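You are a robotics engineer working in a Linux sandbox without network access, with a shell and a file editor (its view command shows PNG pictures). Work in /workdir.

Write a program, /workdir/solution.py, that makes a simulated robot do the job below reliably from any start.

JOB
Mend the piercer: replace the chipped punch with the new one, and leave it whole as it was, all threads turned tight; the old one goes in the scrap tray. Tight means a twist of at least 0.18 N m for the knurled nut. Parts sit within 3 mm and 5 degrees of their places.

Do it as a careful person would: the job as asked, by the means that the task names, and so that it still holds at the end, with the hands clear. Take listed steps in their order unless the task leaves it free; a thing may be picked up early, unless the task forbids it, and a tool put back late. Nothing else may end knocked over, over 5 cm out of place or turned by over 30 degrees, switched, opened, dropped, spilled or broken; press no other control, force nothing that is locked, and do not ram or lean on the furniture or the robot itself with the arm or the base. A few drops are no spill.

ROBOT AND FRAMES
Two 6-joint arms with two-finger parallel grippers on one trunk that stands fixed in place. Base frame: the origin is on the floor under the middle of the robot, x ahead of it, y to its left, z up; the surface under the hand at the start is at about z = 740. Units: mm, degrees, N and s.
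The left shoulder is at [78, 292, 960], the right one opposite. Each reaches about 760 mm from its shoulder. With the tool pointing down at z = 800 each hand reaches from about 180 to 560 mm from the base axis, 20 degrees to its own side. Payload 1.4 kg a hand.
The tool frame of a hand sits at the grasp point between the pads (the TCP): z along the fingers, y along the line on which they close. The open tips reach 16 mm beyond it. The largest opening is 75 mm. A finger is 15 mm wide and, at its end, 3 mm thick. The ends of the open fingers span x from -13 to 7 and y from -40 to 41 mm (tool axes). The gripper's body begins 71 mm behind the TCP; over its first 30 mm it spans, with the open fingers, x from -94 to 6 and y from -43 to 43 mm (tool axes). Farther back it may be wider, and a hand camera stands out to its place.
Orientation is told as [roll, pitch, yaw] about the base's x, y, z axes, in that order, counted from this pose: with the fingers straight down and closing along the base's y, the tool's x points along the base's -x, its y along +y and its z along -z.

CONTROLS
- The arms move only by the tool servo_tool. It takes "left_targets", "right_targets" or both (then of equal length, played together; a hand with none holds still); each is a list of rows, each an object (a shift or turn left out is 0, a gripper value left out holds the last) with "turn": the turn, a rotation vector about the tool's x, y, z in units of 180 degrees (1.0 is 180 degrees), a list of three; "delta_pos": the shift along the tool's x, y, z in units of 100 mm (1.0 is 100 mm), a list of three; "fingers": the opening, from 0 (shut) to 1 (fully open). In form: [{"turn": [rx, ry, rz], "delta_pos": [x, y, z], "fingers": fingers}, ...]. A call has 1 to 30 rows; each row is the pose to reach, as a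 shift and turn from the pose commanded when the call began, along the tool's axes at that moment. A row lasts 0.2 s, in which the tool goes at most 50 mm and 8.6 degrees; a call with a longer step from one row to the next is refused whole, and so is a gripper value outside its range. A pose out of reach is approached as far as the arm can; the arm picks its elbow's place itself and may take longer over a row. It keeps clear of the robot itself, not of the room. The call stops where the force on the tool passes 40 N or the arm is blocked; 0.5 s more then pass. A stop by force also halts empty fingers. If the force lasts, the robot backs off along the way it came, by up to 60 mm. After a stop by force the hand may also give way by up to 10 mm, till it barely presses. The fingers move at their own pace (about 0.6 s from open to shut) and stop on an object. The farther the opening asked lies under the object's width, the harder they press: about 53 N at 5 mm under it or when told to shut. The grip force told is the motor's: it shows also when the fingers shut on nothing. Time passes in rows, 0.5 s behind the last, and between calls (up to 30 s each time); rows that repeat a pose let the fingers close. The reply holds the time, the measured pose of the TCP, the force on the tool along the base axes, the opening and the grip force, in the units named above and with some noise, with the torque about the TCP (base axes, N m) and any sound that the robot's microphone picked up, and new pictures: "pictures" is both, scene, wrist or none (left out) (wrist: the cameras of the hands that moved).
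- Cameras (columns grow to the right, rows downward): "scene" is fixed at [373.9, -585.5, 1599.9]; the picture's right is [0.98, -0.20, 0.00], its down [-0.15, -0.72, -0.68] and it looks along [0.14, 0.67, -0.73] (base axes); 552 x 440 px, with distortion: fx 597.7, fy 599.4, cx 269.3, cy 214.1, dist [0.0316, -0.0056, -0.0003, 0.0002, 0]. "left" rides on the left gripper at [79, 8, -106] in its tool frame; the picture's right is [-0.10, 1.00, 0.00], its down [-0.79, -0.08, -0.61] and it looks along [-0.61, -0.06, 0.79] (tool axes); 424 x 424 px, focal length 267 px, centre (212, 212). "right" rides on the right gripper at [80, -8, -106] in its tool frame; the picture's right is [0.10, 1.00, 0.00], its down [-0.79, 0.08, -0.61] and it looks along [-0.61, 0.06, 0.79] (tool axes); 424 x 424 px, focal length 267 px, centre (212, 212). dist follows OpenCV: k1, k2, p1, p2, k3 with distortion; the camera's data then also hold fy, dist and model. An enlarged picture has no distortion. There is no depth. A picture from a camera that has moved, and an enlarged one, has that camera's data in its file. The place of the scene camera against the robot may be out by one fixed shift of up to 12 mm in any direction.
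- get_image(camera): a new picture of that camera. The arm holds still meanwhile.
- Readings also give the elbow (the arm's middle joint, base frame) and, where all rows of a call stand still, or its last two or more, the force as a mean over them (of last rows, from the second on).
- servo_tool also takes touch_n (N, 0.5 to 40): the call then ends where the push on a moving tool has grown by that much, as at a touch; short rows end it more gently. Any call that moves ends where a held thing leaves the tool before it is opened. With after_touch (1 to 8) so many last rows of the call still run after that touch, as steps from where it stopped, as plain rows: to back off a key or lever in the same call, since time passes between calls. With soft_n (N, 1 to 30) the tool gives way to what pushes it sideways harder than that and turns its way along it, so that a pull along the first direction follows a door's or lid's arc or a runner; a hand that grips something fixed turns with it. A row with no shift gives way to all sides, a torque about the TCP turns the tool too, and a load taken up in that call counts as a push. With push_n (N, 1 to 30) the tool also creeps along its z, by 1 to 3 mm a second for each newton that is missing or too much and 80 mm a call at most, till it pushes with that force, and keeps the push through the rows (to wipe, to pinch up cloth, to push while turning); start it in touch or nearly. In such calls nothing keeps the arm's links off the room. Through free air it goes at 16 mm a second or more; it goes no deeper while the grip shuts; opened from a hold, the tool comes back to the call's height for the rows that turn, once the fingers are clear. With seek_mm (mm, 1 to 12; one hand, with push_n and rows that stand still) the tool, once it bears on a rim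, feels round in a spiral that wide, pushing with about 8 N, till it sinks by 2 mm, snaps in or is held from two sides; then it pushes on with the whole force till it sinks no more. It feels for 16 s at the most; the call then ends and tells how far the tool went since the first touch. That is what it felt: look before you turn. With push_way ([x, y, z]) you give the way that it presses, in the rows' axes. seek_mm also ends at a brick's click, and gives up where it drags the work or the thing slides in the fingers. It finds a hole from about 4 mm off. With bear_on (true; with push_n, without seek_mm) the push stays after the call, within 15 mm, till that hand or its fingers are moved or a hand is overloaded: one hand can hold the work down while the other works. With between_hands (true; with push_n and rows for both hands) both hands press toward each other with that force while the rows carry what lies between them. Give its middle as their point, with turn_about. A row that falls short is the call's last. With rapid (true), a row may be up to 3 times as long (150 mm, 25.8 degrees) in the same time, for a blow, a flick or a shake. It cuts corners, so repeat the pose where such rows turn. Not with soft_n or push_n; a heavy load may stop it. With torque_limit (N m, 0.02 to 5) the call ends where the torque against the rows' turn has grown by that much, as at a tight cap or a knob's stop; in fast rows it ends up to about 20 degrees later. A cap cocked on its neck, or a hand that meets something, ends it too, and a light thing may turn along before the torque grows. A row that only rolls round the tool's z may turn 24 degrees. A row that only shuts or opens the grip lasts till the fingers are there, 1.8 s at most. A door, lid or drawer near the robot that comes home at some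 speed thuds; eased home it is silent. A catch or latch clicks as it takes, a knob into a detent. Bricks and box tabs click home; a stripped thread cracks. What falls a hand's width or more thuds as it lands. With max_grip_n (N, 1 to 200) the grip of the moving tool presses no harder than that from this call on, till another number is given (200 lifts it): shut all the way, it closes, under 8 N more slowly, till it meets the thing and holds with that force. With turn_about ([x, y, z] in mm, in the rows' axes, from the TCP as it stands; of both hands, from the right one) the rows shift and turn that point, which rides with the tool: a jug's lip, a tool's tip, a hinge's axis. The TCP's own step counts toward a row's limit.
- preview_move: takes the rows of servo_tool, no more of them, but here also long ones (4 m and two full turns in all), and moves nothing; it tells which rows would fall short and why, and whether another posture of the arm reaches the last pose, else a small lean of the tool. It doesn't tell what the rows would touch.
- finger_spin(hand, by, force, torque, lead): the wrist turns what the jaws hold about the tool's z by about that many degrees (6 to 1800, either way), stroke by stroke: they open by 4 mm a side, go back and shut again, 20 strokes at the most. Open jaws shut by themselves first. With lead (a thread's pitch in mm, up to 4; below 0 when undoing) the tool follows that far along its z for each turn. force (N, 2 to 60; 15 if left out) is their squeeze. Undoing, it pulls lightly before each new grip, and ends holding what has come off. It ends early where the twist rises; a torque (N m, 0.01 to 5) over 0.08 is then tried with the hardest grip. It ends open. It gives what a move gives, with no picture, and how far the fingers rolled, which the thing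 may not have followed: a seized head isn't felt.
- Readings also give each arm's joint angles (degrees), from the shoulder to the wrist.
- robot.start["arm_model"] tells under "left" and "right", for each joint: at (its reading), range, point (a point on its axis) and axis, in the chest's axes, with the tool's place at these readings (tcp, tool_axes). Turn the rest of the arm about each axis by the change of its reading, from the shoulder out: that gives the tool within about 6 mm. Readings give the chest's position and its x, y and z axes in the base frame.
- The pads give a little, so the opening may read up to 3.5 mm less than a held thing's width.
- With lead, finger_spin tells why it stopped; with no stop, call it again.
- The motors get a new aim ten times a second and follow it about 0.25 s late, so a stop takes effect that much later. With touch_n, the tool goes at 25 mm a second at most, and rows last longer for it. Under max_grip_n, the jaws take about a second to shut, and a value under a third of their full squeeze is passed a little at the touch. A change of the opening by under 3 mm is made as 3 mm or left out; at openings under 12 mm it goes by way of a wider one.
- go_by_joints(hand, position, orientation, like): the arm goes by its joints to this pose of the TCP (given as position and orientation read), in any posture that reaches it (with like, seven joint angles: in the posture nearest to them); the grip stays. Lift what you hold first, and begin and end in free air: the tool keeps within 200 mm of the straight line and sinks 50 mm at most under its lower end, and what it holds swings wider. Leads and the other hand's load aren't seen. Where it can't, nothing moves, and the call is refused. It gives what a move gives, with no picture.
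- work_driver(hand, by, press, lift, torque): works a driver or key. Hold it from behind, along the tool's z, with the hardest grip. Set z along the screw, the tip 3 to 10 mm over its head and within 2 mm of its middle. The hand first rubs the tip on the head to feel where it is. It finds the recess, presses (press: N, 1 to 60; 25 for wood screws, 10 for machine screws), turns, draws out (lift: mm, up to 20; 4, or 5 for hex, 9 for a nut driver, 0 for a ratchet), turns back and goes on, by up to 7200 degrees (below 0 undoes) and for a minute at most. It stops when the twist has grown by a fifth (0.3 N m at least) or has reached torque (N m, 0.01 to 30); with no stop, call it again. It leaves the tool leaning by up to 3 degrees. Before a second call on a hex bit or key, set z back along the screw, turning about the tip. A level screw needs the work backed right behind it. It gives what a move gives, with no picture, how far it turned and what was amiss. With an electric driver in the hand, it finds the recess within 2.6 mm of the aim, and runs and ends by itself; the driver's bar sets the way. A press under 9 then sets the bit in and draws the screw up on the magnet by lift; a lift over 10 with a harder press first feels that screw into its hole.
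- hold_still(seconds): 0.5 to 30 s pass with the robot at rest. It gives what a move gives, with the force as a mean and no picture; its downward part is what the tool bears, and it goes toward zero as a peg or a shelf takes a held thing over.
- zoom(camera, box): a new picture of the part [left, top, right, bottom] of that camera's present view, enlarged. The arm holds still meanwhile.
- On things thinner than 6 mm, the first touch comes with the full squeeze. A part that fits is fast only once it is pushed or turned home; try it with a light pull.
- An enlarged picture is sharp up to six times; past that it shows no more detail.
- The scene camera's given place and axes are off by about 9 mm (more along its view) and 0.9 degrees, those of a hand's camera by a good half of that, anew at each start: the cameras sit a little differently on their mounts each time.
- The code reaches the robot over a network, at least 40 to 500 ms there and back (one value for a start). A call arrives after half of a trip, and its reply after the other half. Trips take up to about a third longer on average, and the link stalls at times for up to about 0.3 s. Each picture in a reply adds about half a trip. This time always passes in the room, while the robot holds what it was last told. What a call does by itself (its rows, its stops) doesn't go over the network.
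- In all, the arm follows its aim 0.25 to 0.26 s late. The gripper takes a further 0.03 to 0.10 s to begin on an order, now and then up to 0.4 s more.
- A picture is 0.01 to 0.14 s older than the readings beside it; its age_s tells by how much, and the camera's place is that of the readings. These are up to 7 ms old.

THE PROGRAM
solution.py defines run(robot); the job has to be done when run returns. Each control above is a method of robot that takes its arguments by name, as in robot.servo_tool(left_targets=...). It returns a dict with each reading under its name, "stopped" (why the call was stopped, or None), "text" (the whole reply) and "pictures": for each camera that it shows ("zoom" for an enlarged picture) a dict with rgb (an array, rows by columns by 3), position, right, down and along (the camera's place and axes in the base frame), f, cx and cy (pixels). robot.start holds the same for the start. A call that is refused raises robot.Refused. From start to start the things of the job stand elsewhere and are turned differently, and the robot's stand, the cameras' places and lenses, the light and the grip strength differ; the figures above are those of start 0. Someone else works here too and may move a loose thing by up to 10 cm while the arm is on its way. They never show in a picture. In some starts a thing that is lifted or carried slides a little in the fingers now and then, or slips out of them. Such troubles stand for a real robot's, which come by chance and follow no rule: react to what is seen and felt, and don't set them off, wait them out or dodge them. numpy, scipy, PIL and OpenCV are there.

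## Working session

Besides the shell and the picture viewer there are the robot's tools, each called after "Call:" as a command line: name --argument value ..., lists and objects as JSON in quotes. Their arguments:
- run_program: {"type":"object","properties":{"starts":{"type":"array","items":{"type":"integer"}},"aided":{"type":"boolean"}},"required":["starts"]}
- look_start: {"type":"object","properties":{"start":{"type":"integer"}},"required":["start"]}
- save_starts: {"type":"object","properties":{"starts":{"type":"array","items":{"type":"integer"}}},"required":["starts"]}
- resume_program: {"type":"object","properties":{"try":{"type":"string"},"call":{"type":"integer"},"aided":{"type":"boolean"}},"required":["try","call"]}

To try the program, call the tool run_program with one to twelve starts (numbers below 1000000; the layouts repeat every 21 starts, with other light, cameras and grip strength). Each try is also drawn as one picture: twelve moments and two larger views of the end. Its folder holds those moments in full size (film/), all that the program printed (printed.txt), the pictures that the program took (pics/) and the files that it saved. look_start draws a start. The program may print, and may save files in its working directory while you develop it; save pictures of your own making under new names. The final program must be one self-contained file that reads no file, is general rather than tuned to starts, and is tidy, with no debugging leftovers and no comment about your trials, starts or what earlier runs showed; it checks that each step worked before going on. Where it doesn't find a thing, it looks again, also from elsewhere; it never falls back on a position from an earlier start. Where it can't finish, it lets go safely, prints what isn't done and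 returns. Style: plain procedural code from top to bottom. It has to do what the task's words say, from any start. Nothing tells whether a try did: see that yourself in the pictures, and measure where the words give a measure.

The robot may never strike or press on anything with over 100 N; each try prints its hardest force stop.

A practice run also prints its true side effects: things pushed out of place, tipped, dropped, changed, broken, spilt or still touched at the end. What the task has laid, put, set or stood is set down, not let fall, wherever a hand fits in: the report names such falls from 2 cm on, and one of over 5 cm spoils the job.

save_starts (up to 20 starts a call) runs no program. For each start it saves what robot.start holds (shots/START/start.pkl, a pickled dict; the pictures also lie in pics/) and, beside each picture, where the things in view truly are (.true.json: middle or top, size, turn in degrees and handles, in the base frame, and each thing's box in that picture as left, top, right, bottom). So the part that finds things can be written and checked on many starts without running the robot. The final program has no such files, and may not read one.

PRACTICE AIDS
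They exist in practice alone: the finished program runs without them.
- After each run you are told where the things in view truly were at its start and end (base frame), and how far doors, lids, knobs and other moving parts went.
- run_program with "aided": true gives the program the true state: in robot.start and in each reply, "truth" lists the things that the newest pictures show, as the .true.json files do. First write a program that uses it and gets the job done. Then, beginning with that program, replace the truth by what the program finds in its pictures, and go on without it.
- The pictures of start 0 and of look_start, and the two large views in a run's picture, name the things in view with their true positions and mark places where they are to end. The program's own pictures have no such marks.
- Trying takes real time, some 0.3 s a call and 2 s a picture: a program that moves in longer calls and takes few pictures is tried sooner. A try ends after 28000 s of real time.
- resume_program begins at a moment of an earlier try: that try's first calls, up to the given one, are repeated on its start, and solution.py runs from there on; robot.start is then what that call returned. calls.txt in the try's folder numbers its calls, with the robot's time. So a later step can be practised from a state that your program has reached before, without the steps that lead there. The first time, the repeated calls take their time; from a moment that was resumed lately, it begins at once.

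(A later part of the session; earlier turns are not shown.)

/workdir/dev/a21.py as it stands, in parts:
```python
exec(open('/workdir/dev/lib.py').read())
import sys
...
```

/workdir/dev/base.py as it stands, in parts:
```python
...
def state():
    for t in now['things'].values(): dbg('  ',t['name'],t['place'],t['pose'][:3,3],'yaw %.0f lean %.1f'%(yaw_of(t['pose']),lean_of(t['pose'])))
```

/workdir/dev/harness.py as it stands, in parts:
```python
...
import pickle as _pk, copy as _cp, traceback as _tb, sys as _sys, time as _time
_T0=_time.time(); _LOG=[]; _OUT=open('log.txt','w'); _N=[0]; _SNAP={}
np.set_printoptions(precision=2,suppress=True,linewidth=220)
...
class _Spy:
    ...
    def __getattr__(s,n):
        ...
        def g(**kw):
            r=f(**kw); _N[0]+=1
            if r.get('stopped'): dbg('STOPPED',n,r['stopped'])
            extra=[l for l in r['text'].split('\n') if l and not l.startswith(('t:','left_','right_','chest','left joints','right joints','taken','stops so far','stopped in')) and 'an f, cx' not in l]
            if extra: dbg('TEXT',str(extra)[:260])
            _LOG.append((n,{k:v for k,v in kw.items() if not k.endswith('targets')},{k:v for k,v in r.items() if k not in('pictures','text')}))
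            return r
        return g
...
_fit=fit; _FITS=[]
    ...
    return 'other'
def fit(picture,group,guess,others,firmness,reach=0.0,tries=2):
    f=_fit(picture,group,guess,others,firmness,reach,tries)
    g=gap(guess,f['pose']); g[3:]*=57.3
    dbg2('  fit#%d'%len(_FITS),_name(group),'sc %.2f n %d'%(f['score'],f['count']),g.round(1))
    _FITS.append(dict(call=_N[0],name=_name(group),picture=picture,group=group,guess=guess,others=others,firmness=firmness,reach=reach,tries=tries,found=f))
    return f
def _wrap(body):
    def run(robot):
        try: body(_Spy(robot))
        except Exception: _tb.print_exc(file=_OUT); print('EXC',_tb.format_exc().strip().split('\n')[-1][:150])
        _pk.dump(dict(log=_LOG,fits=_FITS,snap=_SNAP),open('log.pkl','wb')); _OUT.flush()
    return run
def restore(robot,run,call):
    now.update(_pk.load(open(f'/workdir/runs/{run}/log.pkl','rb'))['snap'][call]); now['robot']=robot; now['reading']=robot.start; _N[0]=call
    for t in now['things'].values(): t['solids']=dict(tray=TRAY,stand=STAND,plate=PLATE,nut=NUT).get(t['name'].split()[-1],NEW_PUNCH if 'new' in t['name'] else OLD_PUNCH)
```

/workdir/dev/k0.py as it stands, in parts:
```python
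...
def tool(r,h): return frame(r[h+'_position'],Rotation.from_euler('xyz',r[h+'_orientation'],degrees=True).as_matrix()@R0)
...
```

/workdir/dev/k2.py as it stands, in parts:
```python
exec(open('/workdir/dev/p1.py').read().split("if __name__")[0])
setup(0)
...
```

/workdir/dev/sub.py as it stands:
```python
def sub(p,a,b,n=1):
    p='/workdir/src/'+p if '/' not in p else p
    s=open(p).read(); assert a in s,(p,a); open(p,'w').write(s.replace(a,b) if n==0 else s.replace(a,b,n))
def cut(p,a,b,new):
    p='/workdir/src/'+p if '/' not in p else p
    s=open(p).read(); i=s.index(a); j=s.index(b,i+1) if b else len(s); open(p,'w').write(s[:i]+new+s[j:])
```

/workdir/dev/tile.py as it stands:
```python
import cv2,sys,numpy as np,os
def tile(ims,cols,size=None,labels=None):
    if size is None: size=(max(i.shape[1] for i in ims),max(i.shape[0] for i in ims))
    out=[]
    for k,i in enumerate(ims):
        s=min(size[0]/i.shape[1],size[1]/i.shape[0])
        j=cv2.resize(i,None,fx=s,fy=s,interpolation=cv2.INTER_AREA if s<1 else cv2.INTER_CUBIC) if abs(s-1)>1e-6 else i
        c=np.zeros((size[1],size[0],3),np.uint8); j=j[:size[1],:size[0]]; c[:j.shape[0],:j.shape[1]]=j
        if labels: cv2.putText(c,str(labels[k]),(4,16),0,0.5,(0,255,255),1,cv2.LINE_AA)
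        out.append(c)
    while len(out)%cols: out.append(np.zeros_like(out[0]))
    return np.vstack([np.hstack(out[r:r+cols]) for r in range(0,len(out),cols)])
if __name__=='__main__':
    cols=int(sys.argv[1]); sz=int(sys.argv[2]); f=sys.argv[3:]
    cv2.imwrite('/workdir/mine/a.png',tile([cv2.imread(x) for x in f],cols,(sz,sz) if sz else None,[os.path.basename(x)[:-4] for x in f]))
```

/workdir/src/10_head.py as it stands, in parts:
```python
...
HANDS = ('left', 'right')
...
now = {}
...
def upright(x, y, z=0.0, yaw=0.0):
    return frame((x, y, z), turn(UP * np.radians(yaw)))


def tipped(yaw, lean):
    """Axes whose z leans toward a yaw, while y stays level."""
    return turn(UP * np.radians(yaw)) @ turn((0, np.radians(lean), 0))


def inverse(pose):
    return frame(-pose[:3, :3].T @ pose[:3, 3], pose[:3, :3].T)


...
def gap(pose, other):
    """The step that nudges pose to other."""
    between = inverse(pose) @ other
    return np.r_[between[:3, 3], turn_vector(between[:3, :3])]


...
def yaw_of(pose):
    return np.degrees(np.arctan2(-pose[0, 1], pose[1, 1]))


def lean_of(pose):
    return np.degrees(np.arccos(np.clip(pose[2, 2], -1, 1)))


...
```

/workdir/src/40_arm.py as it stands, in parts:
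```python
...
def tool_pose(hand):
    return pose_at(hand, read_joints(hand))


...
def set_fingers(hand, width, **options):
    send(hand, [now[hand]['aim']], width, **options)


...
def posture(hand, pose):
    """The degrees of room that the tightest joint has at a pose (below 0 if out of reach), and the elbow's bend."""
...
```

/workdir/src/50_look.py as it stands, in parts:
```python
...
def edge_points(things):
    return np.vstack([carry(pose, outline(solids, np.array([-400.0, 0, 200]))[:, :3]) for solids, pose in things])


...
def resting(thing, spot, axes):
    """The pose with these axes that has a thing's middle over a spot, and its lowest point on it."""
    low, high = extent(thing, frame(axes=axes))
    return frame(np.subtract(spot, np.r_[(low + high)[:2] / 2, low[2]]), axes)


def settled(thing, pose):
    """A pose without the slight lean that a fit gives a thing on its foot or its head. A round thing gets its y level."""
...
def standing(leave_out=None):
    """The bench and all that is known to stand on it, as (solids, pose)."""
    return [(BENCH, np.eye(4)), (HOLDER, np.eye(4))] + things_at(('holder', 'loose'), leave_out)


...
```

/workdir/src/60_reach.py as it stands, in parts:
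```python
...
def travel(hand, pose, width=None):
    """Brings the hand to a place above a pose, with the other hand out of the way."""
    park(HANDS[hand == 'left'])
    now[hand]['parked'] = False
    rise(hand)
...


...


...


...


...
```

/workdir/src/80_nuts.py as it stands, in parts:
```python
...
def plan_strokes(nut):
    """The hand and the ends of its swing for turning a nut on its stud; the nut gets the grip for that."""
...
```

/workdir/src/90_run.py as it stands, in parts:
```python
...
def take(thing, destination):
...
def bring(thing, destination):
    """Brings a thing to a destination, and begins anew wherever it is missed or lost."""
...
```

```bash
def bench_in_camera(hand):
    return inverse(tool_pose(hand) @ now[hand]['camera'])


def sight_holder(hand, picture, doubt):
    """Corrects the hand's pose by the holder as a picture shows it; doubt is how far off the pose may be."""
    firmness, view = firm(2 * doubt, 2 * doubt, 2 * doubt, doubt / 4, doubt / 4, doubt / 4), bench_in_camera(hand)
    others = in_front(hand) + placed([(BENCH, np.eye(4))] + things_at(['loose']), view)
    found = fit(picture, [(HOLDER, np.eye(4))] + things_at(['holder']), [view], others, firmness, 1.5 * doubt, 2 if doubt < 10 else 5)
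    if found['score'] < 0.5 or found['count'] < 120:
        return False
    seen = inverse(now[hand]['camera'] @ found['pose'])
    lever = np.eye(6)
    lever[:3, 3:] = np.cross(np.eye(3), seen[:3, 3]).T
    learn_arm(hand, seen, lever @ np.linalg.inv(found['information'] + firmness) @ lever.T)
    now[hand]['seen from'] = read_pose(hand)
    return True


def look(hand):
    """Takes a picture, and corrects the hand's pose if it shows the holder."""
    arm, picture = now[hand], take_picture(hand)
    since = gap(arm['seen from'], read_pose(hand))
    doubt = min(20, 4 + 0.07 * np.linalg.norm(since[:3]) + 6 * np.linalg.norm(since[3:]))
    arm['sighted'] = sight_holder(hand, picture, doubt) or doubt < 14 and sight_holder(hand, picture, 20)
    return picture


def sight(hand, picture, thing, guesses, firmness, reach=0.0, tries=2):
    """The pose of a thing near one of some guesses, as a picture shows it, and the score of that."""
    view = bench_in_camera(hand)
    others = in_front(hand, thing) + placed(standing(thing), view)
    found = fit(picture, [(thing['solids'], np.eye(4))], [view @ guess for guess in guesses], others, firmness, reach, tries)
    return inverse(view) @ found['pose'], found['score'] * min(1, found['count'] / 40)


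def sight_grip(hand):
    """Finds how the held thing sits in the fingers."""
    thing = now[hand]['held']
    points, axes = carry(thing['grip'], thing['points']), np.kron(np.eye(2), thing['grip'][:3, :3])
    picture = take_picture(hand, np.vstack([points - 6, points + 6]))
    for firmness, reach, least in ((firm(5, 2, 5, 1, 4, 1), 6, SEEN), (firm(10, 2, 10, 1, 12, 1), 15, FOUND)):
        pose, score = sight(hand, picture, thing, [tool_pose(hand) @ thing['grip']], axes.T @ firmness @ axes, reach)
        if score > least:
            dbg2('grip', score, gap(thing['grip'], inverse(tool_pose(hand)) @ pose))
            thing['grip'] = inverse(tool_pose(hand)) @ pose
            return


def likeness(image, colour):
    """How much each pixel's hue is like that of a colour, from 0 to 1."""
    shares = (image + 6) / (image + 6).sum(2, keepdims=True) - np.divide(colour, sum(colour))
    return np.exp(-0.5 * (shares ** 2).sum(2) / 0.07 ** 2).astype(np.float32)


def mean_at(picture, image, points):
    return (sample(image, project(picture, points))[..., 0] * in_picture(picture, points)).mean(1)


def search_holder(hand, picture):
    """Searches a wide view for the holder's yellow rim round its grey top, and puts the bench frame there."""
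    arm, image = now[hand], smooth(picture, 0.8)
    base = inverse(arm['bench'] @ tool_pose(hand) @ arm['camera'])
    rim = [(x, y, 8) for x in (-39, 39) for y in range(-100, 101, 10)] + [(x, y, 8) for x in range(-30, 31, 10) for y in (-103, 103)]
    top = [(x, y, 25) for x in (-18, 18) for y in range(-70, 71, 14)]
    yellow = cv2.GaussianBlur(cv2.dilate(likeness(image, PAINT), np.ones((7, 7))), (0, 0), 2)
    grey = cv2.GaussianBlur(likeness(image, STEEL), (0, 0), 2)
    spots = np.array([(x, y, arm['bench'][2, 3]) for x in range(380, 680, 5) for y in range(-300, 300, 5)], float)
    tries = []
    for yaw in range(-45, 46, 3):
        score = np.prod([mean_at(picture, match, carry(base, spots[:, None] + carry(upright(0, 0, 0, yaw), points)))
                         for match, points in ((yellow, rim), (grey, top))], 0)
        tries.append((score.max(), yaw, spots[score.argmax()]))
    _, yaw, spot = max(tries, key=lambda tried: tried[0])
    before, arm['bench'] = arm['bench'], upright(*spot, yaw)
    arm['sighted'] = sight_holder(hand, picture, 16)
    if not arm['sighted']:
        arm['bench'] = before
    return arm['sighted']


def likely_places(hand, picture, thing):
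    """Where a wide view shows a thing's colour, with nothing else to account for it, and where the thing was last.

    Each place is a spot on the bench or on what stands there, and the yaw that suits it.
    """
    view, size, colour = bench_in_camera(hand), picture['rgb'].shape[1::-1], thing['solids'][0]['colour']
    pixels = np.stack(np.meshgrid(*[np.arange(1.5, length, 4) for length in size]), -1)
    hits, expected = cast(picture, in_front(hand) + placed(standing(thing), view), pixels.reshape(-1, 2))
    expected = cv2.resize(cv2.dilate(likeness(expected.reshape(*pixels.shape[:2], 3), colour), np.ones((3, 3))), size)
    match = likeness(smooth(picture, 0.8), colour) ** 2
    match = cv2.GaussianBlur(match, (0, 0), 1.5) - cv2.GaussianBlur(match, (0, 0), 0.5 * np.ptp(thing['points'], axis=0).max())
    match *= expected < 0.5
    spots = carry(inverse(view), hits)
    spots = spots[(np.abs(spots) < (240, 520, PLATE_TOP + 1)).all(1)]
    if not len(spots):
        return []
    points = 0.75 * thing['points'][::len(thing['points']) // 30] + 0.25 * thing['points'].mean(0)
    scores = np.array([mean_at(picture, match, carry(view, spots[:, None] + points @ tipped(yaw, 0).T)) for yaw in thing['yaws']])
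    places = []
    while len(places) < 3 and scores.max() > 0.08:
        yaw, spot = np.unravel_index(scores.argmax(), scores.shape)
        scores[:, np.linalg.norm(spots - spots[spot], axis=1) < 35] = 0
        places.append((spots[spot], thing['yaws'][yaw]))
    away = np.linalg.norm(spots[:, :2] - extent(thing, thing['pose']).mean(0)[:2], axis=1)
    return places + [(spots[away.argmin()], yaw_of(thing['pose']))] * int(away.min() < 30)


def is_taken(thing, pose):
    """Whether a pose puts a thing where a like one is known to be."""
    taken = [(0, y, PUNCH_TOP - 28) for y in POCKETS if y]
    taken += [extent(other, other['pose']).mean(0) for other in now['things'].values()
              if other is not thing and other['round'] and other['place']]
    return thing['round'] and np.linalg.norm(taken - extent(thing, pose).mean(0), axis=1).min() < 13


def search(hand, picture, thing):
    """Searches a wide view for a loose thing by its colour, and then enlarged ones by its edges, whichever way it lies."""
    best, lean = FOUND, 15 if len(thing['tumbles']) > 1 else 0.5
    for spot, yaw in likely_places(hand, picture, thing):
        guesses = [resting(thing, spot, tipped(yaw, 0) @ axes) for axes in thing['tumbles']]
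        low, high = extent(thing, guesses[0])
        closer = take_picture(hand, carry(inverse(tool_pose(hand)), [low - 40, high + 40, spot + (60, -60, 0), spot - (60, -60, 0)]), 3)
        pose, score = sight(hand, closer, thing, guesses, firm(10, 10, 6, lean, lean, 0.1 if thing['round'] else 10), 22, 3 + len(guesses) // 4)
        dbg('search', thing['name'], round(score, 2), 'from', spot, 'at', extent(thing, pose).mean(0), 'lean %.0f' % lean_of(pose))
        if score > best and not is_taken(thing, pose):
            best = score
            thing.update(place='loose', pose=settled(thing, pose))
        if best > 0.7:
            break

E
cat > src/60_reach.py <<'E'
# ---------------------------------------------------------------- getting about

def side_of(hand):
    return 1 if hand == 'left' else -1


def tip_height(pose):
    return carry(pose, [(-6.5, 0, 16), (6.5, 0, 16)])[:, 2].min()


def body_height(pose):
    return carry(pose, HAND_CORNERS)[:, 2].min()


def aloft(hand, pose):
    """The pose, raised till the hand and its load pass over everything."""
    held = now[hand]['held']
    lowest = min(tip_height(pose), body_height(pose), extent(held, pose @ held['grip'])[0, 2] if held else np.inf)
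    tallest = max(PUNCH_TOP, edge_points(standing())[:, 2].max())
    return raised(pose, max(0.0, tallest + 18 - lowest))


def rise(hand):
    """Lifts the hand straight up till it is clear of everything."""
    goal = aloft(hand, tool_pose(hand))
    for _ in range(3):
        if goal[2, 3] - tool_pose(hand)[2, 3] > 7:
            move(hand, goal, stride=8)
    if not now[hand]['agreed'] and not now[hand]['held']:
        agree_aim(hand)


def park(hand):
    if not now[hand]['parked']:
        rise(hand)
        move(hand, hand_pose((-190, 330 * side_of(hand), 200), -10 * side_of(hand), 5), stride=40)
    now[hand]['parked'] = True


def travel(hand, pose, width=None):
    """Brings the hand to a place above a pose, with the other hand out of the way."""
    park(HANDS[hand == 'left'])
    now[hand]['parked'] = False
    rise(hand)
    move(hand, aloft(hand, pose), width=width, stride=18 if now[hand]['held'] else 30)


def view_pose(hand, x, y):
    """A pose from which the hand's camera sees the bench round a spot, past the fingers."""
    facing = heading(hand, (x, y, 0))
    for tilt in range(10, 41, 5):
        slant, pose = np.radians(tilt + 18), hand_pose((0, 0, 0), facing, tilt)
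        eye = carry(upright(x, y, 0, facing), (-320 * np.sin(slant), 0, 320 * np.cos(slant)))
        pose = frame(eye - (pose @ now[hand]['camera'])[:3, 3]) @ pose
        if posture(hand, pose)[0] > 10:
            break
    return pose


# ---------------------------------------------------------------- choosing hands and grips

def clearance(pose, width, points):
    """How near the gripper and its camera come to points."""
    points = carry(inverse(pose), points[points[:, 2] > tip_height(pose)])
    return min((points @ solid['planes'][:, :3].T + solid['planes'][:, 3]).max(1).min(initial=99)
               for solid in gripper(width) + [HAND_CAMERA])


def ease(hand, pose, width, points, lift=88):
    """How easily the hand takes a pose and rises from it: 1 is with room to spare all round, below 0 not at all.

    A stretched arm is hard to place, so it counts for less.
    """
    room, elbow = posture(hand, pose)
    return min(room / 10, np.interp(elbow, (26, 44, 58, 80), (0, 0.4, 0.85, 1)), 0.6 + posture(hand, raised(pose, lift))[0] / 15,
               (clearance(pose, width, points) - 1) / 6, (body_height(pose) - 5) / 10)


def easiest(hand, thing, poses, grip, points):
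    """Among poses of a thing, the one at which a hand holds it most easily with a grip: that ease and that pose."""
    tools = [pose @ inverse(grip) for pose in poses]
    aside = [abs((yaw_of(tool) - heading(hand, tool[:3, 3]) + 180) % 360 - 180) for tool in tools]
    best, chosen = -99.0, poses[0]
    for k in np.argsort(aside):
        if aside[k] < 135 and body_height(tools[k]) > 0 and best < 1 - aside[k] / 400:
            value = ease(hand, tools[k], thing['width'] + SPARE, points) - aside[k] / 400
            best, chosen = (value, poses[k]) if value > best else (best, chosen)
    return best, chosen


def grip_of(thing, tilt, across=0, lean=0):
    """The pose in the tool frame of a thing that leans so, when the hand takes it leaning by tilt."""
    pose = frame(axes=tipped(0, lean))
    point = carry(pose, (0, 0, thing['waist']))
    point[2] = max(point[2] - thing['bite'], extent(thing, pose)[0, 2] + 1) + 6 * abs(np.sin(np.radians(tilt)))
    return inverse(hand_pose(point, across, tilt)) @ pose


def plan_move(thing, targets):
    """The best way to take a thing to one of some targets: its ease, the hand, the grip, and the thing's pose as that grip meets it."""
    points, pose, best = edge_points(standing(thing)), thing['pose'], (-np.inf,)
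    lean = lean_of(pose) if thing['round'] else 0
    on_end = thing['round'] and not 10 < lean < 170
    starts = [pose @ upright(0, 0, 0, yaw) for yaw in range(0, 360, 15)] if on_end else [pose]
    sides = [-90, 90] if not thing['round'] else [0] if lean < 10 else [0, 180]
    for tilt in sorted(range(10 if lean_of(pose) < 1 else -40, 46, 5), key=lambda tilt: abs(tilt - 10)):
        cost = abs(tilt - 10) / 150
        for hand, across in itertools.product(HANDS, sides):
            grip = grip_of(thing, tilt, across, lean)
            here, start = easiest(hand, thing, starts, grip, points)
            if here - cost > best[0]:
                value = min(here, easiest(hand, thing, targets, grip, points)[0]) - cost
                best = (value, hand, grip, start) if value > best[0] else best
    return best


def free_spots(thing):
    """Spots on the board with how far they leave a standing thing from all else, up to what the fingers need."""
    others = cKDTree(edge_points(standing(thing))[:, :2])
    spots = np.array([(x, y, 0.0) for x in range(-135, 100, 10) for y in range(-240, 241, 10)])
    room = others.query(spots[:, None, :2] + thing['points'][::3, :2])[0].min(1)
    return spots, np.minimum(room, 35)


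def ways_to_rest(thing, spots, lean, yaws=range(0, 360, 15)):
    return [resting(thing, spot, tipped(yaw, lean)) for spot in spots for yaw in (yaws if thing['round'] else [0])]


def on_the_holder(thing):
    return ways_to_rest(thing, [thing['seat'][:3, 3]], 0)


def in_the_tray(thing):
    tray = now['things']['tray']
    locate(tray)
    return ways_to_rest(thing, [(*tray['pose'][:2, 3], 4)], 0 if lean_of(thing['pose']) < 45 else 95)


def aside(thing):
    """Upright on the near strip of the board, where both hands reach well."""
    spots, room = free_spots(thing)
    return ways_to_rest(thing, [spots[np.argmin(np.linalg.norm(spots - (-105, thing['aside'], 0), axis=1) - 20 * room)]], 0)


def work_spots(thing):
    """Some free spots on the board, well apart."""
    spots, room = free_spots(thing)
    return [spots[np.argmin(np.linalg.norm(spots - (x, y, 0), axis=1) - 20 * room)] for x in (-120, -50) for y in (-230, -130, 130, 230)]


def stood_up(thing):
    """So nearly upright that the thing rights itself."""
    return ways_to_rest(thing, work_spots(thing), 9)


def laid_sideways(thing):
    """Lying so that a hand can stand it up from there."""
    return ways_to_rest(thing, work_spots(thing), 96, [-105, -90, -75, 75, 90, 105])


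def laid_down(thing):
    return ways_to_rest(thing, work_spots(thing), 96)

E
cat > src/70_handle.py <<'E'
# ---------------------------------------------------------------- finding things

def survey(hand):
    """Finds the hand's camera on the hand and the holder on the bench, from one place after another."""
    arm = now[hand]
    for x, y in ((10, 40), (40, 140), (0, -80), (-50, 60), (-20, 200), (30, 0)):
        travel(hand, view_pose(hand, x, y * side_of(hand)), 75)
        arm['calibrated'] = arm['calibrated'] or find_fingertips(hand)
        if arm['calibrated'] and search_holder(hand, take_picture(hand)):
            return
    raise Stuck('the %s hand does not see the punch holder' % hand)


def in_view(hand, picture, thing):
    """Whether a picture would show most of a thing, if it stood where it was last seen."""
    points = carry(bench_in_camera(hand) @ thing['pose'], thing['points'][::5])
    free = cast(picture, in_front(hand), project(picture, points))[0][:, 2] == FAR
    return (in_picture(picture, points) & free).mean() > 0.8


def confirm(hand, picture, thing, reach):
    """Whether a picture shows a thing about where it should be; if so, its pose is corrected."""
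    guess, turning = thing['pose'].copy(), 0.1 if thing['round'] else 8
    firmness = firm(8, 8, 2, 0.5, 0.5, turning) if lean_of(guess) < 1 else firm(6, 6, 6, 6, 6, turning)
    if thing['place'] == 'holder':
        guess[:2, 3], firmness = thing['seat'][:2, 3], firm(thing['play'], thing['play'], 5, 0.5, 0.5, min(turning, 1))
        reach *= not now[hand]['sighted']
    pose, score = sight(hand, picture, thing, [guess], firmness, reach)
    dbg2('confirm', thing['name'], round(score, 2), pose[:3, 3], 'lean %.0f' % lean_of(pose))
    if score > SEEN:
        thing['pose'] = settled(thing, pose)
    return score > SEEN


def expect(hand, thing, reach):
    if not confirm(hand, look(hand), thing, reach):
        raise Missed('the %s is not where it was' % thing['name'])


def search_seat(hand, picture, thing):
    """Searches a picture for a missing part on the holder, where it belongs."""
    guesses = [raised(thing['seat'], height) for height in thing['heights']]
    pose, score = sight(hand, picture, thing, guesses, firm(thing['play'], thing['play'], 2, 0.5, 0.5, 1), tries=3)
    dbg('on seat?', thing['name'], round(score, 2), pose[:3, 3])
    if score > FOUND and np.linalg.norm([gap(guess, pose)[:3] for guess in guesses], axis=1).min() < 3.5:
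        thing.update(place='holder', pose=settled(thing, pose))


def review(hand, picture):
    """Searches a picture for the things that are missing, or are no longer where they were."""
    for thing in now['things'].values():
        moved = thing['place'] == 'loose' and in_view(hand, picture, thing) and not confirm(hand, picture, thing, 12)
        if not thing['place'] and thing['near seat'] and now[hand]['sighted']:
            search_seat(hand, picture, thing)
        if moved or not thing['place']:
            search(hand, picture, thing)


def locate(thing):
    """Looks for a thing whose place is not known, from one place after another, and first where it was last."""
    last = np.clip(thing['pose'][:2, 3], (-120, -380), (120, 380))
    spots = [(x, y) for x in (60, -80) for y in (-330, -190, -70, 70, 190, 330)]
    for x, y in sorted([last] + spots, key=lambda spot: np.linalg.norm(last - spot)):
        if thing['place']:
            break
        hand = min(HANDS, key=lambda hand: abs(heading(hand, (x, y, 0))) + 360 * bool(now[hand]['held']))
        travel(hand, view_pose(hand, x, y), 75)
        picture = look(hand)
        if not now[hand]['sighted'] and abs(y) < 100:
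            search_holder(hand, picture)
        review(hand, picture)
    if not thing['place']:
        raise Stuck('the %s is not to be found' % thing['name'])


# ---------------------------------------------------------------- taking and putting

def shut_on(hand, thing, grip):
    """Shuts the fingers on a thing that stands between them; the pads set it square and in their middle."""
    set_fingers(hand, 0, max_grip_n=200)
    if not -4 < opening(hand) - thing['width'] < 2:
        set_fingers(hand, thing['width'] + SPARE)
        raise Missed('the fingers have not got the %s' % thing['name'])
    seen = inverse(tool_pose(hand)) @ thing['pose']
    thing['grip'] = frame(axes=turn(np.cross(seen[:3, :3] @ grip[1, :3], (0, 1, 0)))) @ seen
    thing['grip'][1, 3] = 0
    thing['place'], now[hand]['held'] = 'hand', thing


def let_go(hand, place):
    thing, now[hand]['held'] = now[hand]['held'], None
    thing.update(place=place, pose=settled(thing, tool_pose(hand) @ thing['grip']))
    relax(hand)
    set_fingers(hand, thing['width'] + SPARE)


def headroom(thing, grip):
    """How far the fingers have to rise from a grip to pass over the thing."""
    return extent(thing, thing['pose'])[1, 2] - tip_height(thing['pose'] @ inverse(grip))


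def close_in(hand, thing, grip, near):
    """Corrects the place of the open fingers till they are that near to a grip."""
    for attempt in range(9):
        expect(hand, thing, 6)
        goal = thing['pose'] @ inverse(grip)
        off = outer_gap(goal, tool_pose(hand))
        dbg2('close in', off[:3], np.degrees(off[3:]))
        if max(np.hypot(*off[:2]) / 1.3, abs(off[2])) < near + 0.7 * max(0, attempt - 4):
            return
        sink(hand, goal, clear=headroom(thing, grip))
    raise Missed('the fingers do not get round the %s' % thing['name'])


def reach_for(hand, thing, grip):
    """Brings the open fingers round a thing, looking on the way."""
    travel(hand, thing['pose'] @ inverse(grip), thing['width'] + SPARE)
    expect(hand, thing, 14)
    move(hand, raised(thing['pose'] @ inverse(grip), headroom(thing, grip) + 14), stride=8)
    close_in(hand, thing, grip, 2.0)


def load_off(hand, target):
    """How far the held thing is from a target."""
    return outer_gap(target, tool_pose(hand) @ now[hand]['held']['grip'])[:3]


def lower(hand, target, beyond):
    """Lowers the held thing straight down onto a target, aiming somewhat beyond it."""
    goal = target @ inverse(now[hand]['held']['grip'])
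    follow(hand, [raised(goal, z) for z in np.arange(-beyond, max(0.0, load_off(hand, target)[2]), 3)[::-1]], trust=0)


def fit_in(hand, thing, target):
    """Brings the held thing over its place on the holder and fits it there; says whether it is down.

    Strokes that stop over the rim show how far the arm is off, and the next is aimed against that. One that goes on
    and is held up, bears lightly; after that the aim is varied, too. The plate hides the holder, so it looks from beside it.
    """
    rim = raised(target, thing['rim'] - target[2, 3])
    hides, shift, end, misses = thing['solids'] is PLATE, np.zeros(3), 4, 0
    for stroke in range(18):
        if hides and (stroke == 0 or misses and end < 0):
            sink(hand, frame(shift - (50, 0, 0)) @ rim @ inverse(thing['grip']), 4, trust=0.5 * (stroke == 0))
            look(hand)
            sight_grip(hand)
        vary = frame(min(2.0, 0.5 * misses) * np.array([np.cos(2.4 * misses), np.sin(2.4 * misses), 0]) * (misses > 1))
        sink(hand, frame(shift) @ vary @ rim @ inverse(thing['grip']), end, trust=0)
        lag = load_off(hand, vary @ raised(rim, end))
        if not hides:
            look(hand)
            sight_grip(hand)
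        off = load_off(hand, rim)
        dbg('stroke', thing['name'], end, 'lag', lag, 'off', off, 'F', now['reading'][hand + '_force'])
        if end < 0 and off[2] < -4:
            for beyond in (8, 20):
                lower(hand, frame(shift) @ target, beyond)
                dbg('home', load_off(hand, target), now['reading'][hand + '_force'])
                if load_off(hand, target)[2] < 2.5:
                    return True
        else:
            shift -= np.clip(lag, -6, 6) * (1, 1, end > 0) * (0.5 if stroke else 0.9)
        misses += end < 0
        end = -12 if np.hypot(*off[:2]) < 3.5 and abs(off[2]) < 9 else 4
    return False


def set_down(hand, thing, target):
    """Lowers the held thing till the board or the tray bears it; says whether it does."""
    move(hand, raised(target, 14) @ inverse(thing['grip']), stride=8)
    for beyond in (10, 20, 30):
        lower(hand, target, beyond)
        dbg('set down', load_off(hand, target), now['reading'][hand + '_force'])
        if load_off(hand, target)[2] > 5 - beyond:
            return True
    return False


def put(hand, thing, destination):
    """Takes the held thing to its destination and lets go of it there; says whether it has, or still holds it."""
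    on_holder = destination is on_the_holder
    targets = destination(thing)
    target = easiest(hand, thing, targets, thing['grip'], edge_points(standing()))[1]
    travel(hand, target @ inverse(thing['grip']))
    thing['near seat'] = thing['near seat'] or on_holder
    picture = look(hand)
    sight_grip(hand)
    if not on_holder:
        review(hand, picture)
        if min(np.linalg.norm(gap(target, pose)[:3]) for pose in destination(thing)) > 15:
            return False
    if not (fit_in if on_holder else set_down)(hand, thing, target):
        return False
    let_go(hand, 'holder' if on_holder else 'loose')
    thing['near seat'] = on_holder
    rise(hand)
    expect(hand, thing, 8)
    dbg('put', thing['name'], thing['place'], thing['pose'][:3, 3], 'lean %.0f' % lean_of(thing['pose']))
    if on_holder and abs(thing['pose'][2, 3] - target[2, 3]) > 4:
        raise Missed('the %s is not down on its seat' % thing['name'])
    return True

E
python3 - <<'E'
exec(open('/workdir/dev/sub.py').read())
sub('10_head.py','import cv2\n','import itertools\n\nimport cv2\n')
sub('80_nuts.py',"def swing(hand",'''def reach_nut(nut, clockwise):
    """Brings a hand round a nut on its stud; gives the hand and the yaws at which its strokes start and end.

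    The plan is made again after a look from above the nut, as that shows how far the arm truly reaches.
    """
    for again in (False, True):
        hand, low, high = plan_strokes(nut)
        start, end = (high, low) if clockwise else (low, high)
        nut['pose'] = on_stud(nut, start)
        if not again:
            travel(hand, nut['pose'] @ inverse(nut['grip']), nut['width'] + SPARE)
            look(hand)
    reach_for(hand, nut, nut['grip'])
    return hand, start, end


def swing(hand''')
sub('80_nuts.py',"for a new grip; says whether the nut is seen between them.","for a new grip.")
sub('80_nuts.py',"    return close_in(hand, nut","    close_in(hand, nut")
cut('80_nuts.py',"def unscrew","def tighten",'''def unscrew(nut):
    """Turns a nut off its thread and lifts it on the stud; gives the hand that holds it."""
    hand, start, end = reach_nut(nut, False)
    for k in range(70):
        set_fingers(hand, 0, max_grip_n=200 if nut['pose'][2, 3] < PLATE_TOP + 1 else 40)
        swing(hand, nut, start, end)
        if nut['pose'][2, 3] > THREAD_TOP - 2:
            pose, before = on_stud(nut, end), tool_pose(hand)
            move(hand, raised(pose, 15) @ inverse(nut['grip']), stride=3, trust=0)
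            dbg2('pulled', k, nut['pose'][2, 3], tool_pose(hand)[2, 3] - before[2, 3], opening(hand))
            if tool_pose(hand)[2, 3] - before[2, 3] > 7 and opening(hand) > nut['width'] - 4:
                dbg('off after', k, nut['pose'][2, 3])
                nut['pose'] = tool_pose(hand) @ inverse(before) @ pose
                shut_on(hand, nut, nut['grip'])
                return hand
        swing_back(hand, nut, end, start)
    raise Stuck('the %s does not come off' % nut['name'])


''')
cut('80_nuts.py',"def screw_on",None,'''def screw_on(nut):
    """Runs a nut down its stud and tightens it."""
    hand, start, end = reach_nut(nut, True)
    heights, hard = [np.inf, np.inf], False
    for _ in range(70):
        heights.append(nut['pose'][2, 3])
        stalled = heights[-1] > heights[-3] - 0.3
        if heights[-1] < PLATE_TOP + 2 and (hard or stalled):
            if tighten(hand, nut, start, end):
                relax(hand)
                set_fingers(hand, nut['width'] + SPARE)
                dbg('heights', np.array(heights[2:]))
                return
        else:
            set_fingers(hand, 0, max_grip_n=40 if stalled else 25)
            swing(hand, nut, start, end, -8 if stalled else -2)
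            hard = twist(hand) > 0.14
            dbg2('twist', twist(hand))
        swing_back(hand, nut, end, start)
    raise Stuck('the %s does not go tight' % nut['name'])

''')
E
cat > src/90_run.py <<'E'

# ---------------------------------------------------------------- the job

def take(thing, destination):
    """Takes hold of a thing and gives the hand that has it.

    If no grip suits both ends, because of the reach or of the way that it lies, the thing is bound for a halfway place first.
    """
    locate(thing)
    thing['bound for'] = destination
    if thing['solids'] is NUT and thing['place'] == 'holder':
        return unscrew(thing)
    lean, plans = lean_of(thing['pose']), []
    ways = [stood_up, laid_sideways, laid_down] if thing['round'] and lean > 1 else [aside] * int(thing['pose'][0, 3] > -70)
    for way in [destination] + ways:
        plans.append((*plan_move(thing, way(thing)), way))
        if plans[-1][0] > 0.1:
            break
    value, hand, grip, thing['pose'], thing['bound for'] = max(plans, key=lambda plan: plan[0])
    tool = thing['pose'] @ inverse(grip)
    dbg('plan', thing['name'], thing['bound for'].__name__, np.array([plan[0] for plan in plans]), hand, 'lean %.0f tilt %.0f yaw %.0f' % (lean, np.degrees(np.arcsin(-tool[2, 0])), yaw_of(tool)))
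    if posture(hand, tool)[0] < -8:
        raise Missed('the %s is out of reach' % thing['name'])
    reach_for(hand, thing, grip)
    shut_on(hand, thing, grip)
    return hand


def bring(thing, destination):
    """Brings a thing to a destination, and begins anew wherever it is missed or lost."""
    for _ in range(16):
        try:
            hand = next((hand for hand in HANDS if now[hand]['held'] is thing), None) or take(thing, destination)
            if put(hand, thing, thing['bound for']) and thing['bound for'] is destination:
                return
        except Missed as trouble:
            dbg('MISSED', trouble)
            thing['place'] = None
    raise Stuck('the %s could not be brought to its place' % thing['name'])


def fasten(nut):
    for _ in range(5):
        locate(nut)
        if nut['place'] != 'holder':
            bring(nut, on_the_holder)
        try:
            return screw_on(nut)
        except Missed as trouble:
            dbg('MISSED', trouble)
            nut['place'] = None
    raise Stuck('the %s could not be screwed on' % nut['name'])


def scrap(punch):
    """Sees to it that the old punch is in the tray, whatever has been moved meanwhile."""
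    tray = now['things']['tray']
    for _ in range(3):
        punch['place'] = tray['place'] = None
        locate(tray)
        locate(punch)
        if (np.abs(extent(punch, inverse(tray['pose']) @ punch['pose'])) < (52, 67, 66)).all():
            return
        bring(punch, in_the_tray)
    raise Stuck('the chipped punch does not stay in the tray')


def add_thing(name, solids, place, pose, **traits):
    """Notes a thing. Its yaws and tumbles are the ways it may lie; the fingers take it at its waist and reach past that by the bite."""
    now['things'][name] = {'name': name, 'solids': solids, 'points': edge_points([(solids, np.eye(4))]), 'place': place, 'pose': pose,
                           'round': False, 'yaws': [0], 'tumbles': [np.eye(3)], 'heights': [0], 'near seat': place == 'holder', **traits}


def know_things():
    pocket, block = upright(0, 0, POCKET_FLOOR), upright(0, 0, BLOCK_TOP)
    rolls = [tipped(0, 0), tipped(0, 180)] + [tipped(yaw, lean) for lean, step in ((93, 18), (50, 30), (125, 45)) for yaw in range(0, 360, step)]
    skews = [turn(np.radians(skew)) for skew in itertools.product((0, -14, 14), (0, -25, 25, 60, -60), (0, -9, 9))]
    punch = dict(round=True, tumbles=rolls, width=17.6, waist=30, bite=8, weight=1.1, seat=pocket, play=1, rim=BLOCK_TOP)
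    add_thing('tray', TRAY, None, upright(30, 200), yaws=range(-90, 90, 12))
    add_thing('stand', STAND, None, upright(30, -200), yaws=range(-45, 45, 15))
    add_thing('new punch', NEW_PUNCH, None, upright(30, -200), aside=-150, **punch)
    add_thing('chipped punch', OLD_PUNCH, 'holder', pocket, aside=150, **punch)
    add_thing('plate', PLATE, 'holder', block, yaws=range(-90, 90, 5), tumbles=skews, width=44, waist=5, bite=3.5, weight=5.3,
              seat=block, play=1, rim=PUNCH_TOP, aside=0)
    for side, y in zip(('right', 'left'), STUDS):
        add_thing(side + ' nut', NUT, 'holder', upright(0, y, PLATE_TOP), round=True, tumbles=rolls, width=26, waist=10, bite=6, weight=0.4,
                  seat=upright(0, y, THREAD_TOP), play=0.2, rim=STUD_TOP, aside=1.85 * y, heights=[0, -3.5, -7])


def set_up(robot):
    now.update(robot=robot, reading=robot.start, things={})
    know_things()
    for hand in HANDS:
        set_up_arm(hand, robot.start)
        lens = robot.start['pictures'][hand]
        now[hand].update(lens=lens, camera=camera_in_tool(hand, lens), calibrated=False, sighted=False, parked=False, bench=upright(500, 0, 752),
                         doubt=np.diag(np.r_[np.radians([1.5, 3, 3, 4, 2, 2]), 40, 40, 6, np.radians(10)] ** 2))


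def look_round():
    for hand in HANDS:
        survey(hand)
        travel(hand, view_pose(hand, 30, 190 * side_of(hand)))
        review(hand, look(hand))
    locate(now['things']['tray'])
    locate(now['things']['new punch'])


def withdraw():
    """Sets down whatever is still held, and takes both hands away."""
    for hand in HANDS:
        try:
            if now[hand]['held'] and not put(hand, now[hand]['held'], aside):
                set_down(hand, now[hand]['held'], aside(now[hand]['held'])[0])
                let_go(hand, 'loose')
        except Missed as trouble:
            print('While letting go:', trouble)
    for hand in HANDS:
        park(hand)


def run(robot):
    set_up(robot)
    things = now['things']
    steps = [('find the parts', look_round),
             ('take the right nut off', bring, things['right nut'], aside),
             ('take the left nut off', bring, things['left nut'], aside),
             ('take the plate off', bring, things['plate'], aside),
             ('put the chipped punch in the tray', bring, things['chipped punch'], in_the_tray),
             ('fit the new punch', bring, things['new punch'], on_the_holder),
             ('put the plate on', bring, things['plate'], on_the_holder),
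             ('screw the left nut on tight', fasten, things['left nut']),
             ('screw the right nut on tight', fasten, things['right nut']),
             ('check that the chipped punch is in the tray', scrap, things['chipped punch'])]
    try:
        while steps:
            steps[0][1](*steps[0][2:])
            steps.pop(0)
        print('The piercer is mended.')
    except (Stuck, Missed, robot.Refused) as trouble:
        print('Stopped: %s. Not done: %s.' % (trouble, '; '.join(step[0] for step in steps)))
    withdraw()
E
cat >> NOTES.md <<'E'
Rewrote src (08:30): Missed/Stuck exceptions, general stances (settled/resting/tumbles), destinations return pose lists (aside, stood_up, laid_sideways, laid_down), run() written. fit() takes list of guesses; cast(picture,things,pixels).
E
dev/mk.sh && wc -l solution.py
```

```text
1439 solution.py
```

```bash
cd /workdir && python3 - <<'E'
exec(open('/workdir/dev/sub.py').read())
sub('90_run.py',"    for way in [destination] + ways:","    for way in [destination] * int(destination is not on_the_holder or not thing['round'] or lean < 25) + ways:")
H='/workdir/dev/harness.py'
sub(H,"def fit(picture,group,guess,others,firmness,reach=0.0,tries=2):\n    f=_fit(picture,group,guess,others,firmness,reach,tries)\n    g=gap(guess,f['pose'])",
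"def fit(picture,group,guess,others,firmness,reach=0.0,tries=2):\n    f=_fit(picture,group,guess,others,firmness,reach,tries)\n    g=gap(guess[0],f['pose'])")
sub(H,"_LOG.append((n,{k:v for k,v in kw.items() if not k.endswith('targets')},{k:v for k,v in r.items() if k not in('pictures','text')}))",
"_LOG.append((n,{k:v for k,v in kw.items() if not k.endswith('targets')},{k:v for k,v in r.items() if k not in('pictures','text')}))\n            if r.get('truth'): _TRUTH.update({(t['name'],i):t for i,t in enumerate(r['truth'] if isinstance(r['truth'],list) else r['truth']['things'])})")
sub(H,"_SNAP={}","_SNAP={}; _TRUTH={}")
cut(H,"def restore(",None,'''_search=search
def search(hand,picture,thing):
    _SNAP[_N[0],thing['name']]=dict(hand=hand,picture=picture,now=_cp.deepcopy({k:v for k,v in now.items() if k!='robot' and k!='reading'}),reading={k:v for k,v in now['reading'].items() if k!='pictures'})
    _search(hand,picture,thing)
''')
E
cat > dev/full.py <<'E'
_run=run
def body(robot):
    _run(robot); state(); print('t=%.0f calls=%d'%(now['reading']['t'],_N[0]))
run=_wrap(body)
E
cat > dev/p1.py <<'E'
exec(open('/workdir/dev/lib.py').read())
import time
def setup(s):
    class R: start=pickle.load(open(f'/workdir/shots/{s}/start.pkl','rb'))
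    set_up(R)
    T={t['name']:t for t in json.load(open(f'/workdir/shots/{s}/pics/000_scene.true.json'))['things']}
    h=np.r_[T['retainer plate']['centre'][:2],752]
    for hand in HANDS: now[hand]['bench']=upright(*h)
    for n,m in (('new punch','new punch'),('tray','scrap tray'),('stand','punch stand')):
        if m in T:
            c=T[m].get('centre',T[m].get('top')); now['things'][n].update(place='loose',pose=upright(c[0]-h[0],c[1]-h[1],0,T[m]['yaw']+90 if n!='new punch' else 0))
    return h
def dbg(*a): print('   ',*a)
def tilt_of(tool): return np.degrees(np.arctan2(-tool[2,0],-tool[2,2]))
def pl(thing,dest,keep=True):
    t=time.time(); value,hand,grip,start=plan_move(thing,dest(thing)); tg=easiest(hand,thing,dest(thing),grip,edge_points(standing(thing)))[1]
    a,b=start@inverse(grip),tg@inverse(grip)
    print('   %-13s %-13s %.2f %s tilt %.0f %.0f yaw %.0f %.0f at %s (%.1fs)'%(thing['name'],dest.__name__,value,hand,tilt_of(a),tilt_of(b),yaw_of(a),yaw_of(b),tg[:2,3].round(),time.time()-t),'elbow %.0f %.0f'%(posture(hand,a)[1],posture(hand,b)[1]))
    if keep: thing.update(pose=settled(thing,tg),place='holder' if dest is on_the_holder else 'loose')
    return value
if __name__=='__main__':
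  for s in map(int,sys.argv[1:]):
    print(s,setup(s)); T=now['things']
    for n in ('right nut','left nut'):
        plan_strokes(T[n]); pl(T[n],aside)
    pl(T['plate'],aside); pl(T['chipped punch'],in_the_tray); pl(T['new punch'],on_the_holder); pl(T['plate'],on_the_holder)
    for n in ('left nut','right nut'): pl(T[n],on_the_holder)
E
python3 dev/p1.py 13 19
```

```text
13 [501.  20. 752.]
    strokes right 10 -62 118 [52, 52]
   right nut     aside         0.90 right tilt 20 20 yaw 30 30 at [-105. -160.] (1.9s) elbow 76 120
    strokes left 10 -114 66 [62, 62]
   left nut      aside         0.92 left tilt 20 20 yaw -30 -15 at [-105.  160.] (1.9s) elbow 83 124
   plate         aside         0.63 left tilt 30 30 yaw -90 -90 at [-105.    0.] (0.4s) elbow 67 104
   chipped punch in_the_tray   0.78 left tilt 25 25 yaw -60 -15 at [ 30. 205.] (1.4s) elbow 73 94
   new punch     on_the_holder 0.72 right tilt 25 25 yaw 15 60 at [ 0. -0.] (4.1s) elbow 69 63
   plate         on_the_holder 0.63 left tilt 30 30 yaw -90 -90 at [0. 0.] (0.3s) elbow 104 67
   left nut      on_the_holder 0.92 left tilt 20 20 yaw -15 -30 at [ 0. 84.] (1.6s) elbow 124 82
   right nut     on_the_holder 0.90 right tilt 20 20 yaw 30 30 at [  0. -84.] (1.4s) elbow 120 75
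19 [551. 120. 752.]
    strokes right 40 -6 74 [57, 57]
   right nut     aside         0.79 left tilt 35 35 yaw -15 -45 at [-105. -160.] (3.0s) elbow 79 97
    strokes left 10 -101 79 [52, 52]
   left nut      aside         0.90 left tilt 20 20 yaw -15 -0 at [-105.  160.] (2.2s) elbow 76 116
   plate         aside         0.51 left tilt 35 35 yaw -90 -90 at [-105.    0.] (0.7s) elbow 59 102
   chipped punch in_the_tray   0.72 left tilt 25 25 yaw -60 -0 at [ 30. 205.] (3.5s) elbow 69 77
   new punch     on_the_holder 0.49 left tilt 40 40 yaw -30 -90 at [-0.  0.] (6.1s) elbow 64 61
   plate         on_the_holder 0.51 left tilt 35 35 yaw -90 -90 at [0. 0.] (0.2s) elbow 102 59
   left nut      on_the_holder 0.89 left tilt 20 20 yaw -0 -15 at [-0. 84.] (2.0s) elbow 116 75
   right nut     on_the_holder 0.79 left tilt 35 35 yaw -45 -15 at [ -0. -84.] (3.0s) elbow 97 79
```

```bash
cd /workdir && cat > dev/p2.py <<'E'
__name__='x'
exec(open('/workdir/dev/p1.py').read())
rng=np.random.default_rng(int(sys.argv[1]))
for s in map(int,sys.argv[2:]):
    setup(s); T=now['things']
    for n in ('right nut','left nut','plate'): T[n].update(pose=aside(T[n])[0],place='loose')
    T['chipped punch'].update(place='loose',pose=upright(30,205,4))
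    for name,lean in (('new punch',95),('new punch',95),('left nut',180),('right nut',90)):
        t=T[name]; keep=t['pose']
        while True:
            spot=np.r_[rng.uniform(-150,120),rng.uniform(-260,260),0]
            if cKDTree(edge_points(standing(t))[:,:2]).query(spot[:2])[0]>35 and (abs(spot[0])>50 or abs(spot[1])>110): break
        yaw=rng.uniform(-180,180); t['pose']=resting(t,spot,tipped(yaw,lean)); print(s,name,spot.round(),'yaw %.0f lean %d'%(yaw,lean))
        for k in range(3):
            if lean_of(t['pose'])<1: break
            for way in (stood_up,laid_sideways,laid_down):
                import io,contextlib; b=io.StringIO(); old=t['pose']
                with contextlib.redirect_stdout(b): v=pl(t,way)
                if v>0.1: print(b.getvalue()[17:].rstrip()); break
                t['pose']=old; print('      (%s %.2f)'%(way.__name__,v),end='')
        t['pose']=keep
E
(python3 dev/p2.py 1 0 > /tmp/a.txt &  python3 dev/p2.py 2 19 > /tmp/b.txt; wait); cat /tmp/a.txt /tmp/b.txt
```

```text
0 new punch [-111.  233.    0.] yaw -68 lean 95
      (stood_up -0.39)laid_sideways 0.82 left tilt 10 9 yaw -68 -75 at [-120.  246.] (1.4s) elbow 118 119
      (stood_up -0.56)laid_sideways 0.82 left tilt 10 10 yaw -75 -75 at [-120.  246.] (1.0s) elbow 119 119
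      (stood_up -0.56)laid_sideways 0.82 left tilt 10 10 yaw -75 -75 at [-120.  246.] (1.0s) elbow 119 119
0 new punch [ -28. -190.    0.] yaw -35 lean 95
      (stood_up -1.36)laid_sideways 0.85 right tilt 10 9 yaw -35 75 at [-120. -256.] (1.2s) elbow 79 110
stood_up      0.57 left tilt 40 -47 yaw -105 -90 at [-115.  218.] (4.2s) elbow 65 99
0 left nut [-107.  244.    0.] yaw 6 lean 180
      (stood_up -99.00)laid_sideways 0.56 left tilt 45 -39 yaw 6 75 at [-112.  238.] (10.9s) elbow 157 91
stood_up      0.28 left tilt 45 -42 yaw 75 75 at [-115.  231.] (5.7s) elbow 122 88
0 right nut [80. 48.  0.] yaw -86 lean 90
      (stood_up -2.07)      (laid_sideways 0.08)      (laid_down 0.08)      (stood_up -2.07)      (laid_sideways 0.08)      (laid_down 0.08)      (stood_up -2.07)      (laid_sideways 0.08)      (laid_down 0.08)19 new punch [ -99. -231.    0.] yaw -81 lean 95
stood_up      0.55 right tilt 40 -46 yaw 99 -75 at [-115. -232.] (7.7s) elbow 93 89
19 new punch [89. 94.  0.] yaw 126 lean 95
      (stood_up -0.26)      (laid_sideways -0.26)      (laid_down -0.26)      (stood_up -0.26)      (laid_sideways -0.26)      (laid_down -0.26)      (stood_up -0.26)      (laid_sideways -0.26)      (laid_down -0.26)19 left nut [ 83. -32.   0.] yaw 141 lean 180
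      (stood_up -99.00)laid_sideways 0.14 left tilt 40 -44 yaw -9 90 at [-115.  238.] (20.0s) elbow 66 77
stood_up      0.25 left tilt -40 47 yaw -90 -45 at [ -56. -229.] (4.6s) elbow 97 84
19 right nut [ -92. -208.    0.] yaw -166 lean 90
stood_up      0.53 right tilt 40 -41 yaw 14 -75 at [-115. -231.] (9.9s) elbow 121 90
```

```bash
cd /workdir && python3 - <<'E'
exec(open('/workdir/dev/sub.py').read())
cut('60_reach.py',"def laid_sideways",None,'''def laid_down(thing):
    return ways_to_rest(thing, work_spots(thing), 96)


def laid_ready(thing):
    """Lying so that a hand can lean far enough to stand it up from there."""
    poses, points = laid_down(thing), edge_points(standing(thing))
    grips = [grip_of(thing, 42, 180, 96), grip_of(thing, -38, 0, 96)]
    eases = [max(easiest(hand, thing, [pose], grip, points)[0] for hand in HANDS for grip in grips) for pose in poses]
    return [pose for pose, value in zip(poses, eases) if value > max(eases) - 0.25]

''')
sub('60_reach.py',"def ways_to_rest(thing, spots, lean, yaws=range(0, 360, 15)):\n    return [resting(thing, spot, tipped(yaw, lean)) for spot in spots for yaw in (yaws if thing['round'] else [0])]",
"def ways_to_rest(thing, spots, lean):\n    return [resting(thing, spot, tipped(yaw, lean)) for spot in spots for yaw in range(0, 360 if thing['round'] else 1, 15)]")
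sub('90_run.py',"laid_sideways","laid_ready")
H='/workdir/dev/harness.py'
sub(H,"            r=f(**kw); _N[0]+=1\n",'''            inj=False
            if n=='servo_tool' and _DROP:
                h='left' if 'left_targets' in kw else 'right'; rows=kw[h+'_targets']; t=now[h]['held']
                if t and _DROP[0]<len(rows):
                    k=_DROP.pop(); rows=rows[:k+3]; inj=True
                    kw[h+'_targets']=rows[:k]+[{**x,'fingers':(t['width']+7)/75} for x in rows[k:]+rows[-1:]]+[{**rows[-1],'fingers':0}]*3
                    kw[h+'_targets']=kw[h+'_targets'][-30:] if len(kw[h+'_targets'])<=30 else kw[h+'_targets'][:29]+[{**kw[h+'_targets'][28],'fingers':0}]
                elif t: _DROP[0]-=len(rows)
            r=f(**kw); _N[0]+=1
            if inj:
                r=dict(f(**{h+'_targets':[{'fingers':0}]})); _N[0]+=1; r['stopped']='injected drop of '+t['name']; now['reading']=r
                dbg('DROP',t['name'],(tool_pose(h)@t['grip'])[:3,3])
''')
sub(H,"_SNAP={}; _TRUTH={}","_SNAP={}; _TRUTH={}; _DROP=[]")
cut(H,"            if r.get('truth')","            return r","            if r.get('truth'): _TRUTH['last']=r['truth']\n")
sub(H,"    _search(hand,picture,thing)\n",'''    tr=_TRUTH.get('last'); _SNAP[_N[0],thing['name']]['truth']=tr
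    _search(hand,picture,thing)
    if tr and thing['name'] not in('stand','tray'):
        L=tr if isinstance(tr,list) else tr['things']; o=[t for t in L if t['name']=='punch holder']
        if o: _TRUTH['o']=np.r_[o[0]['centre'][:2],752]
        dbg('   truth',[(np.round(np.array(t['centre'])-_TRUTH.get('o',0)).tolist(),t['yaw'],t['tilt']) for t in L if t['name'].split()[-1]==thing['name'].split()[-1] and ('punch' not in t['name'] or t['name']==thing['name'])])
''')
E
cat > dev/e30.py <<'E'
def body(robot):
    set_up(robot); look_round(); p=now['things']['new punch']
    rng=np.random.default_rng(int(abs(robot.start['left_position'][0])*10))
    for k in range(3):
        def somewhere(t,s=[(-75,0),(60,-60),(-100,-200),(-60,120),(0,-135)][rng.integers(5)]): return ways_to_rest(t,[(*s,0)],0)
        try:
            hand=take(p,somewhere); _DROP[:]=[int(rng.integers(10,26))]
            travel(hand,easiest(hand,p,somewhere(p),p['grip'],edge_points(standing()))[1]@inverse(p['grip']))
            _DROP[:]=[0]; set_fingers(hand,0)
        except Missed as e: dbg('missed',e); p['place']=None
        _DROP[:]=[]
        bring(p,aside)
    withdraw(); print('ok t=%.0f'%now['reading']['t'])
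run=_wrap(body)
E
sed -i 's/laid_sideways/laid_ready/' dev/p2.py; dev/mk.sh e30
```

```text
(no output)
```

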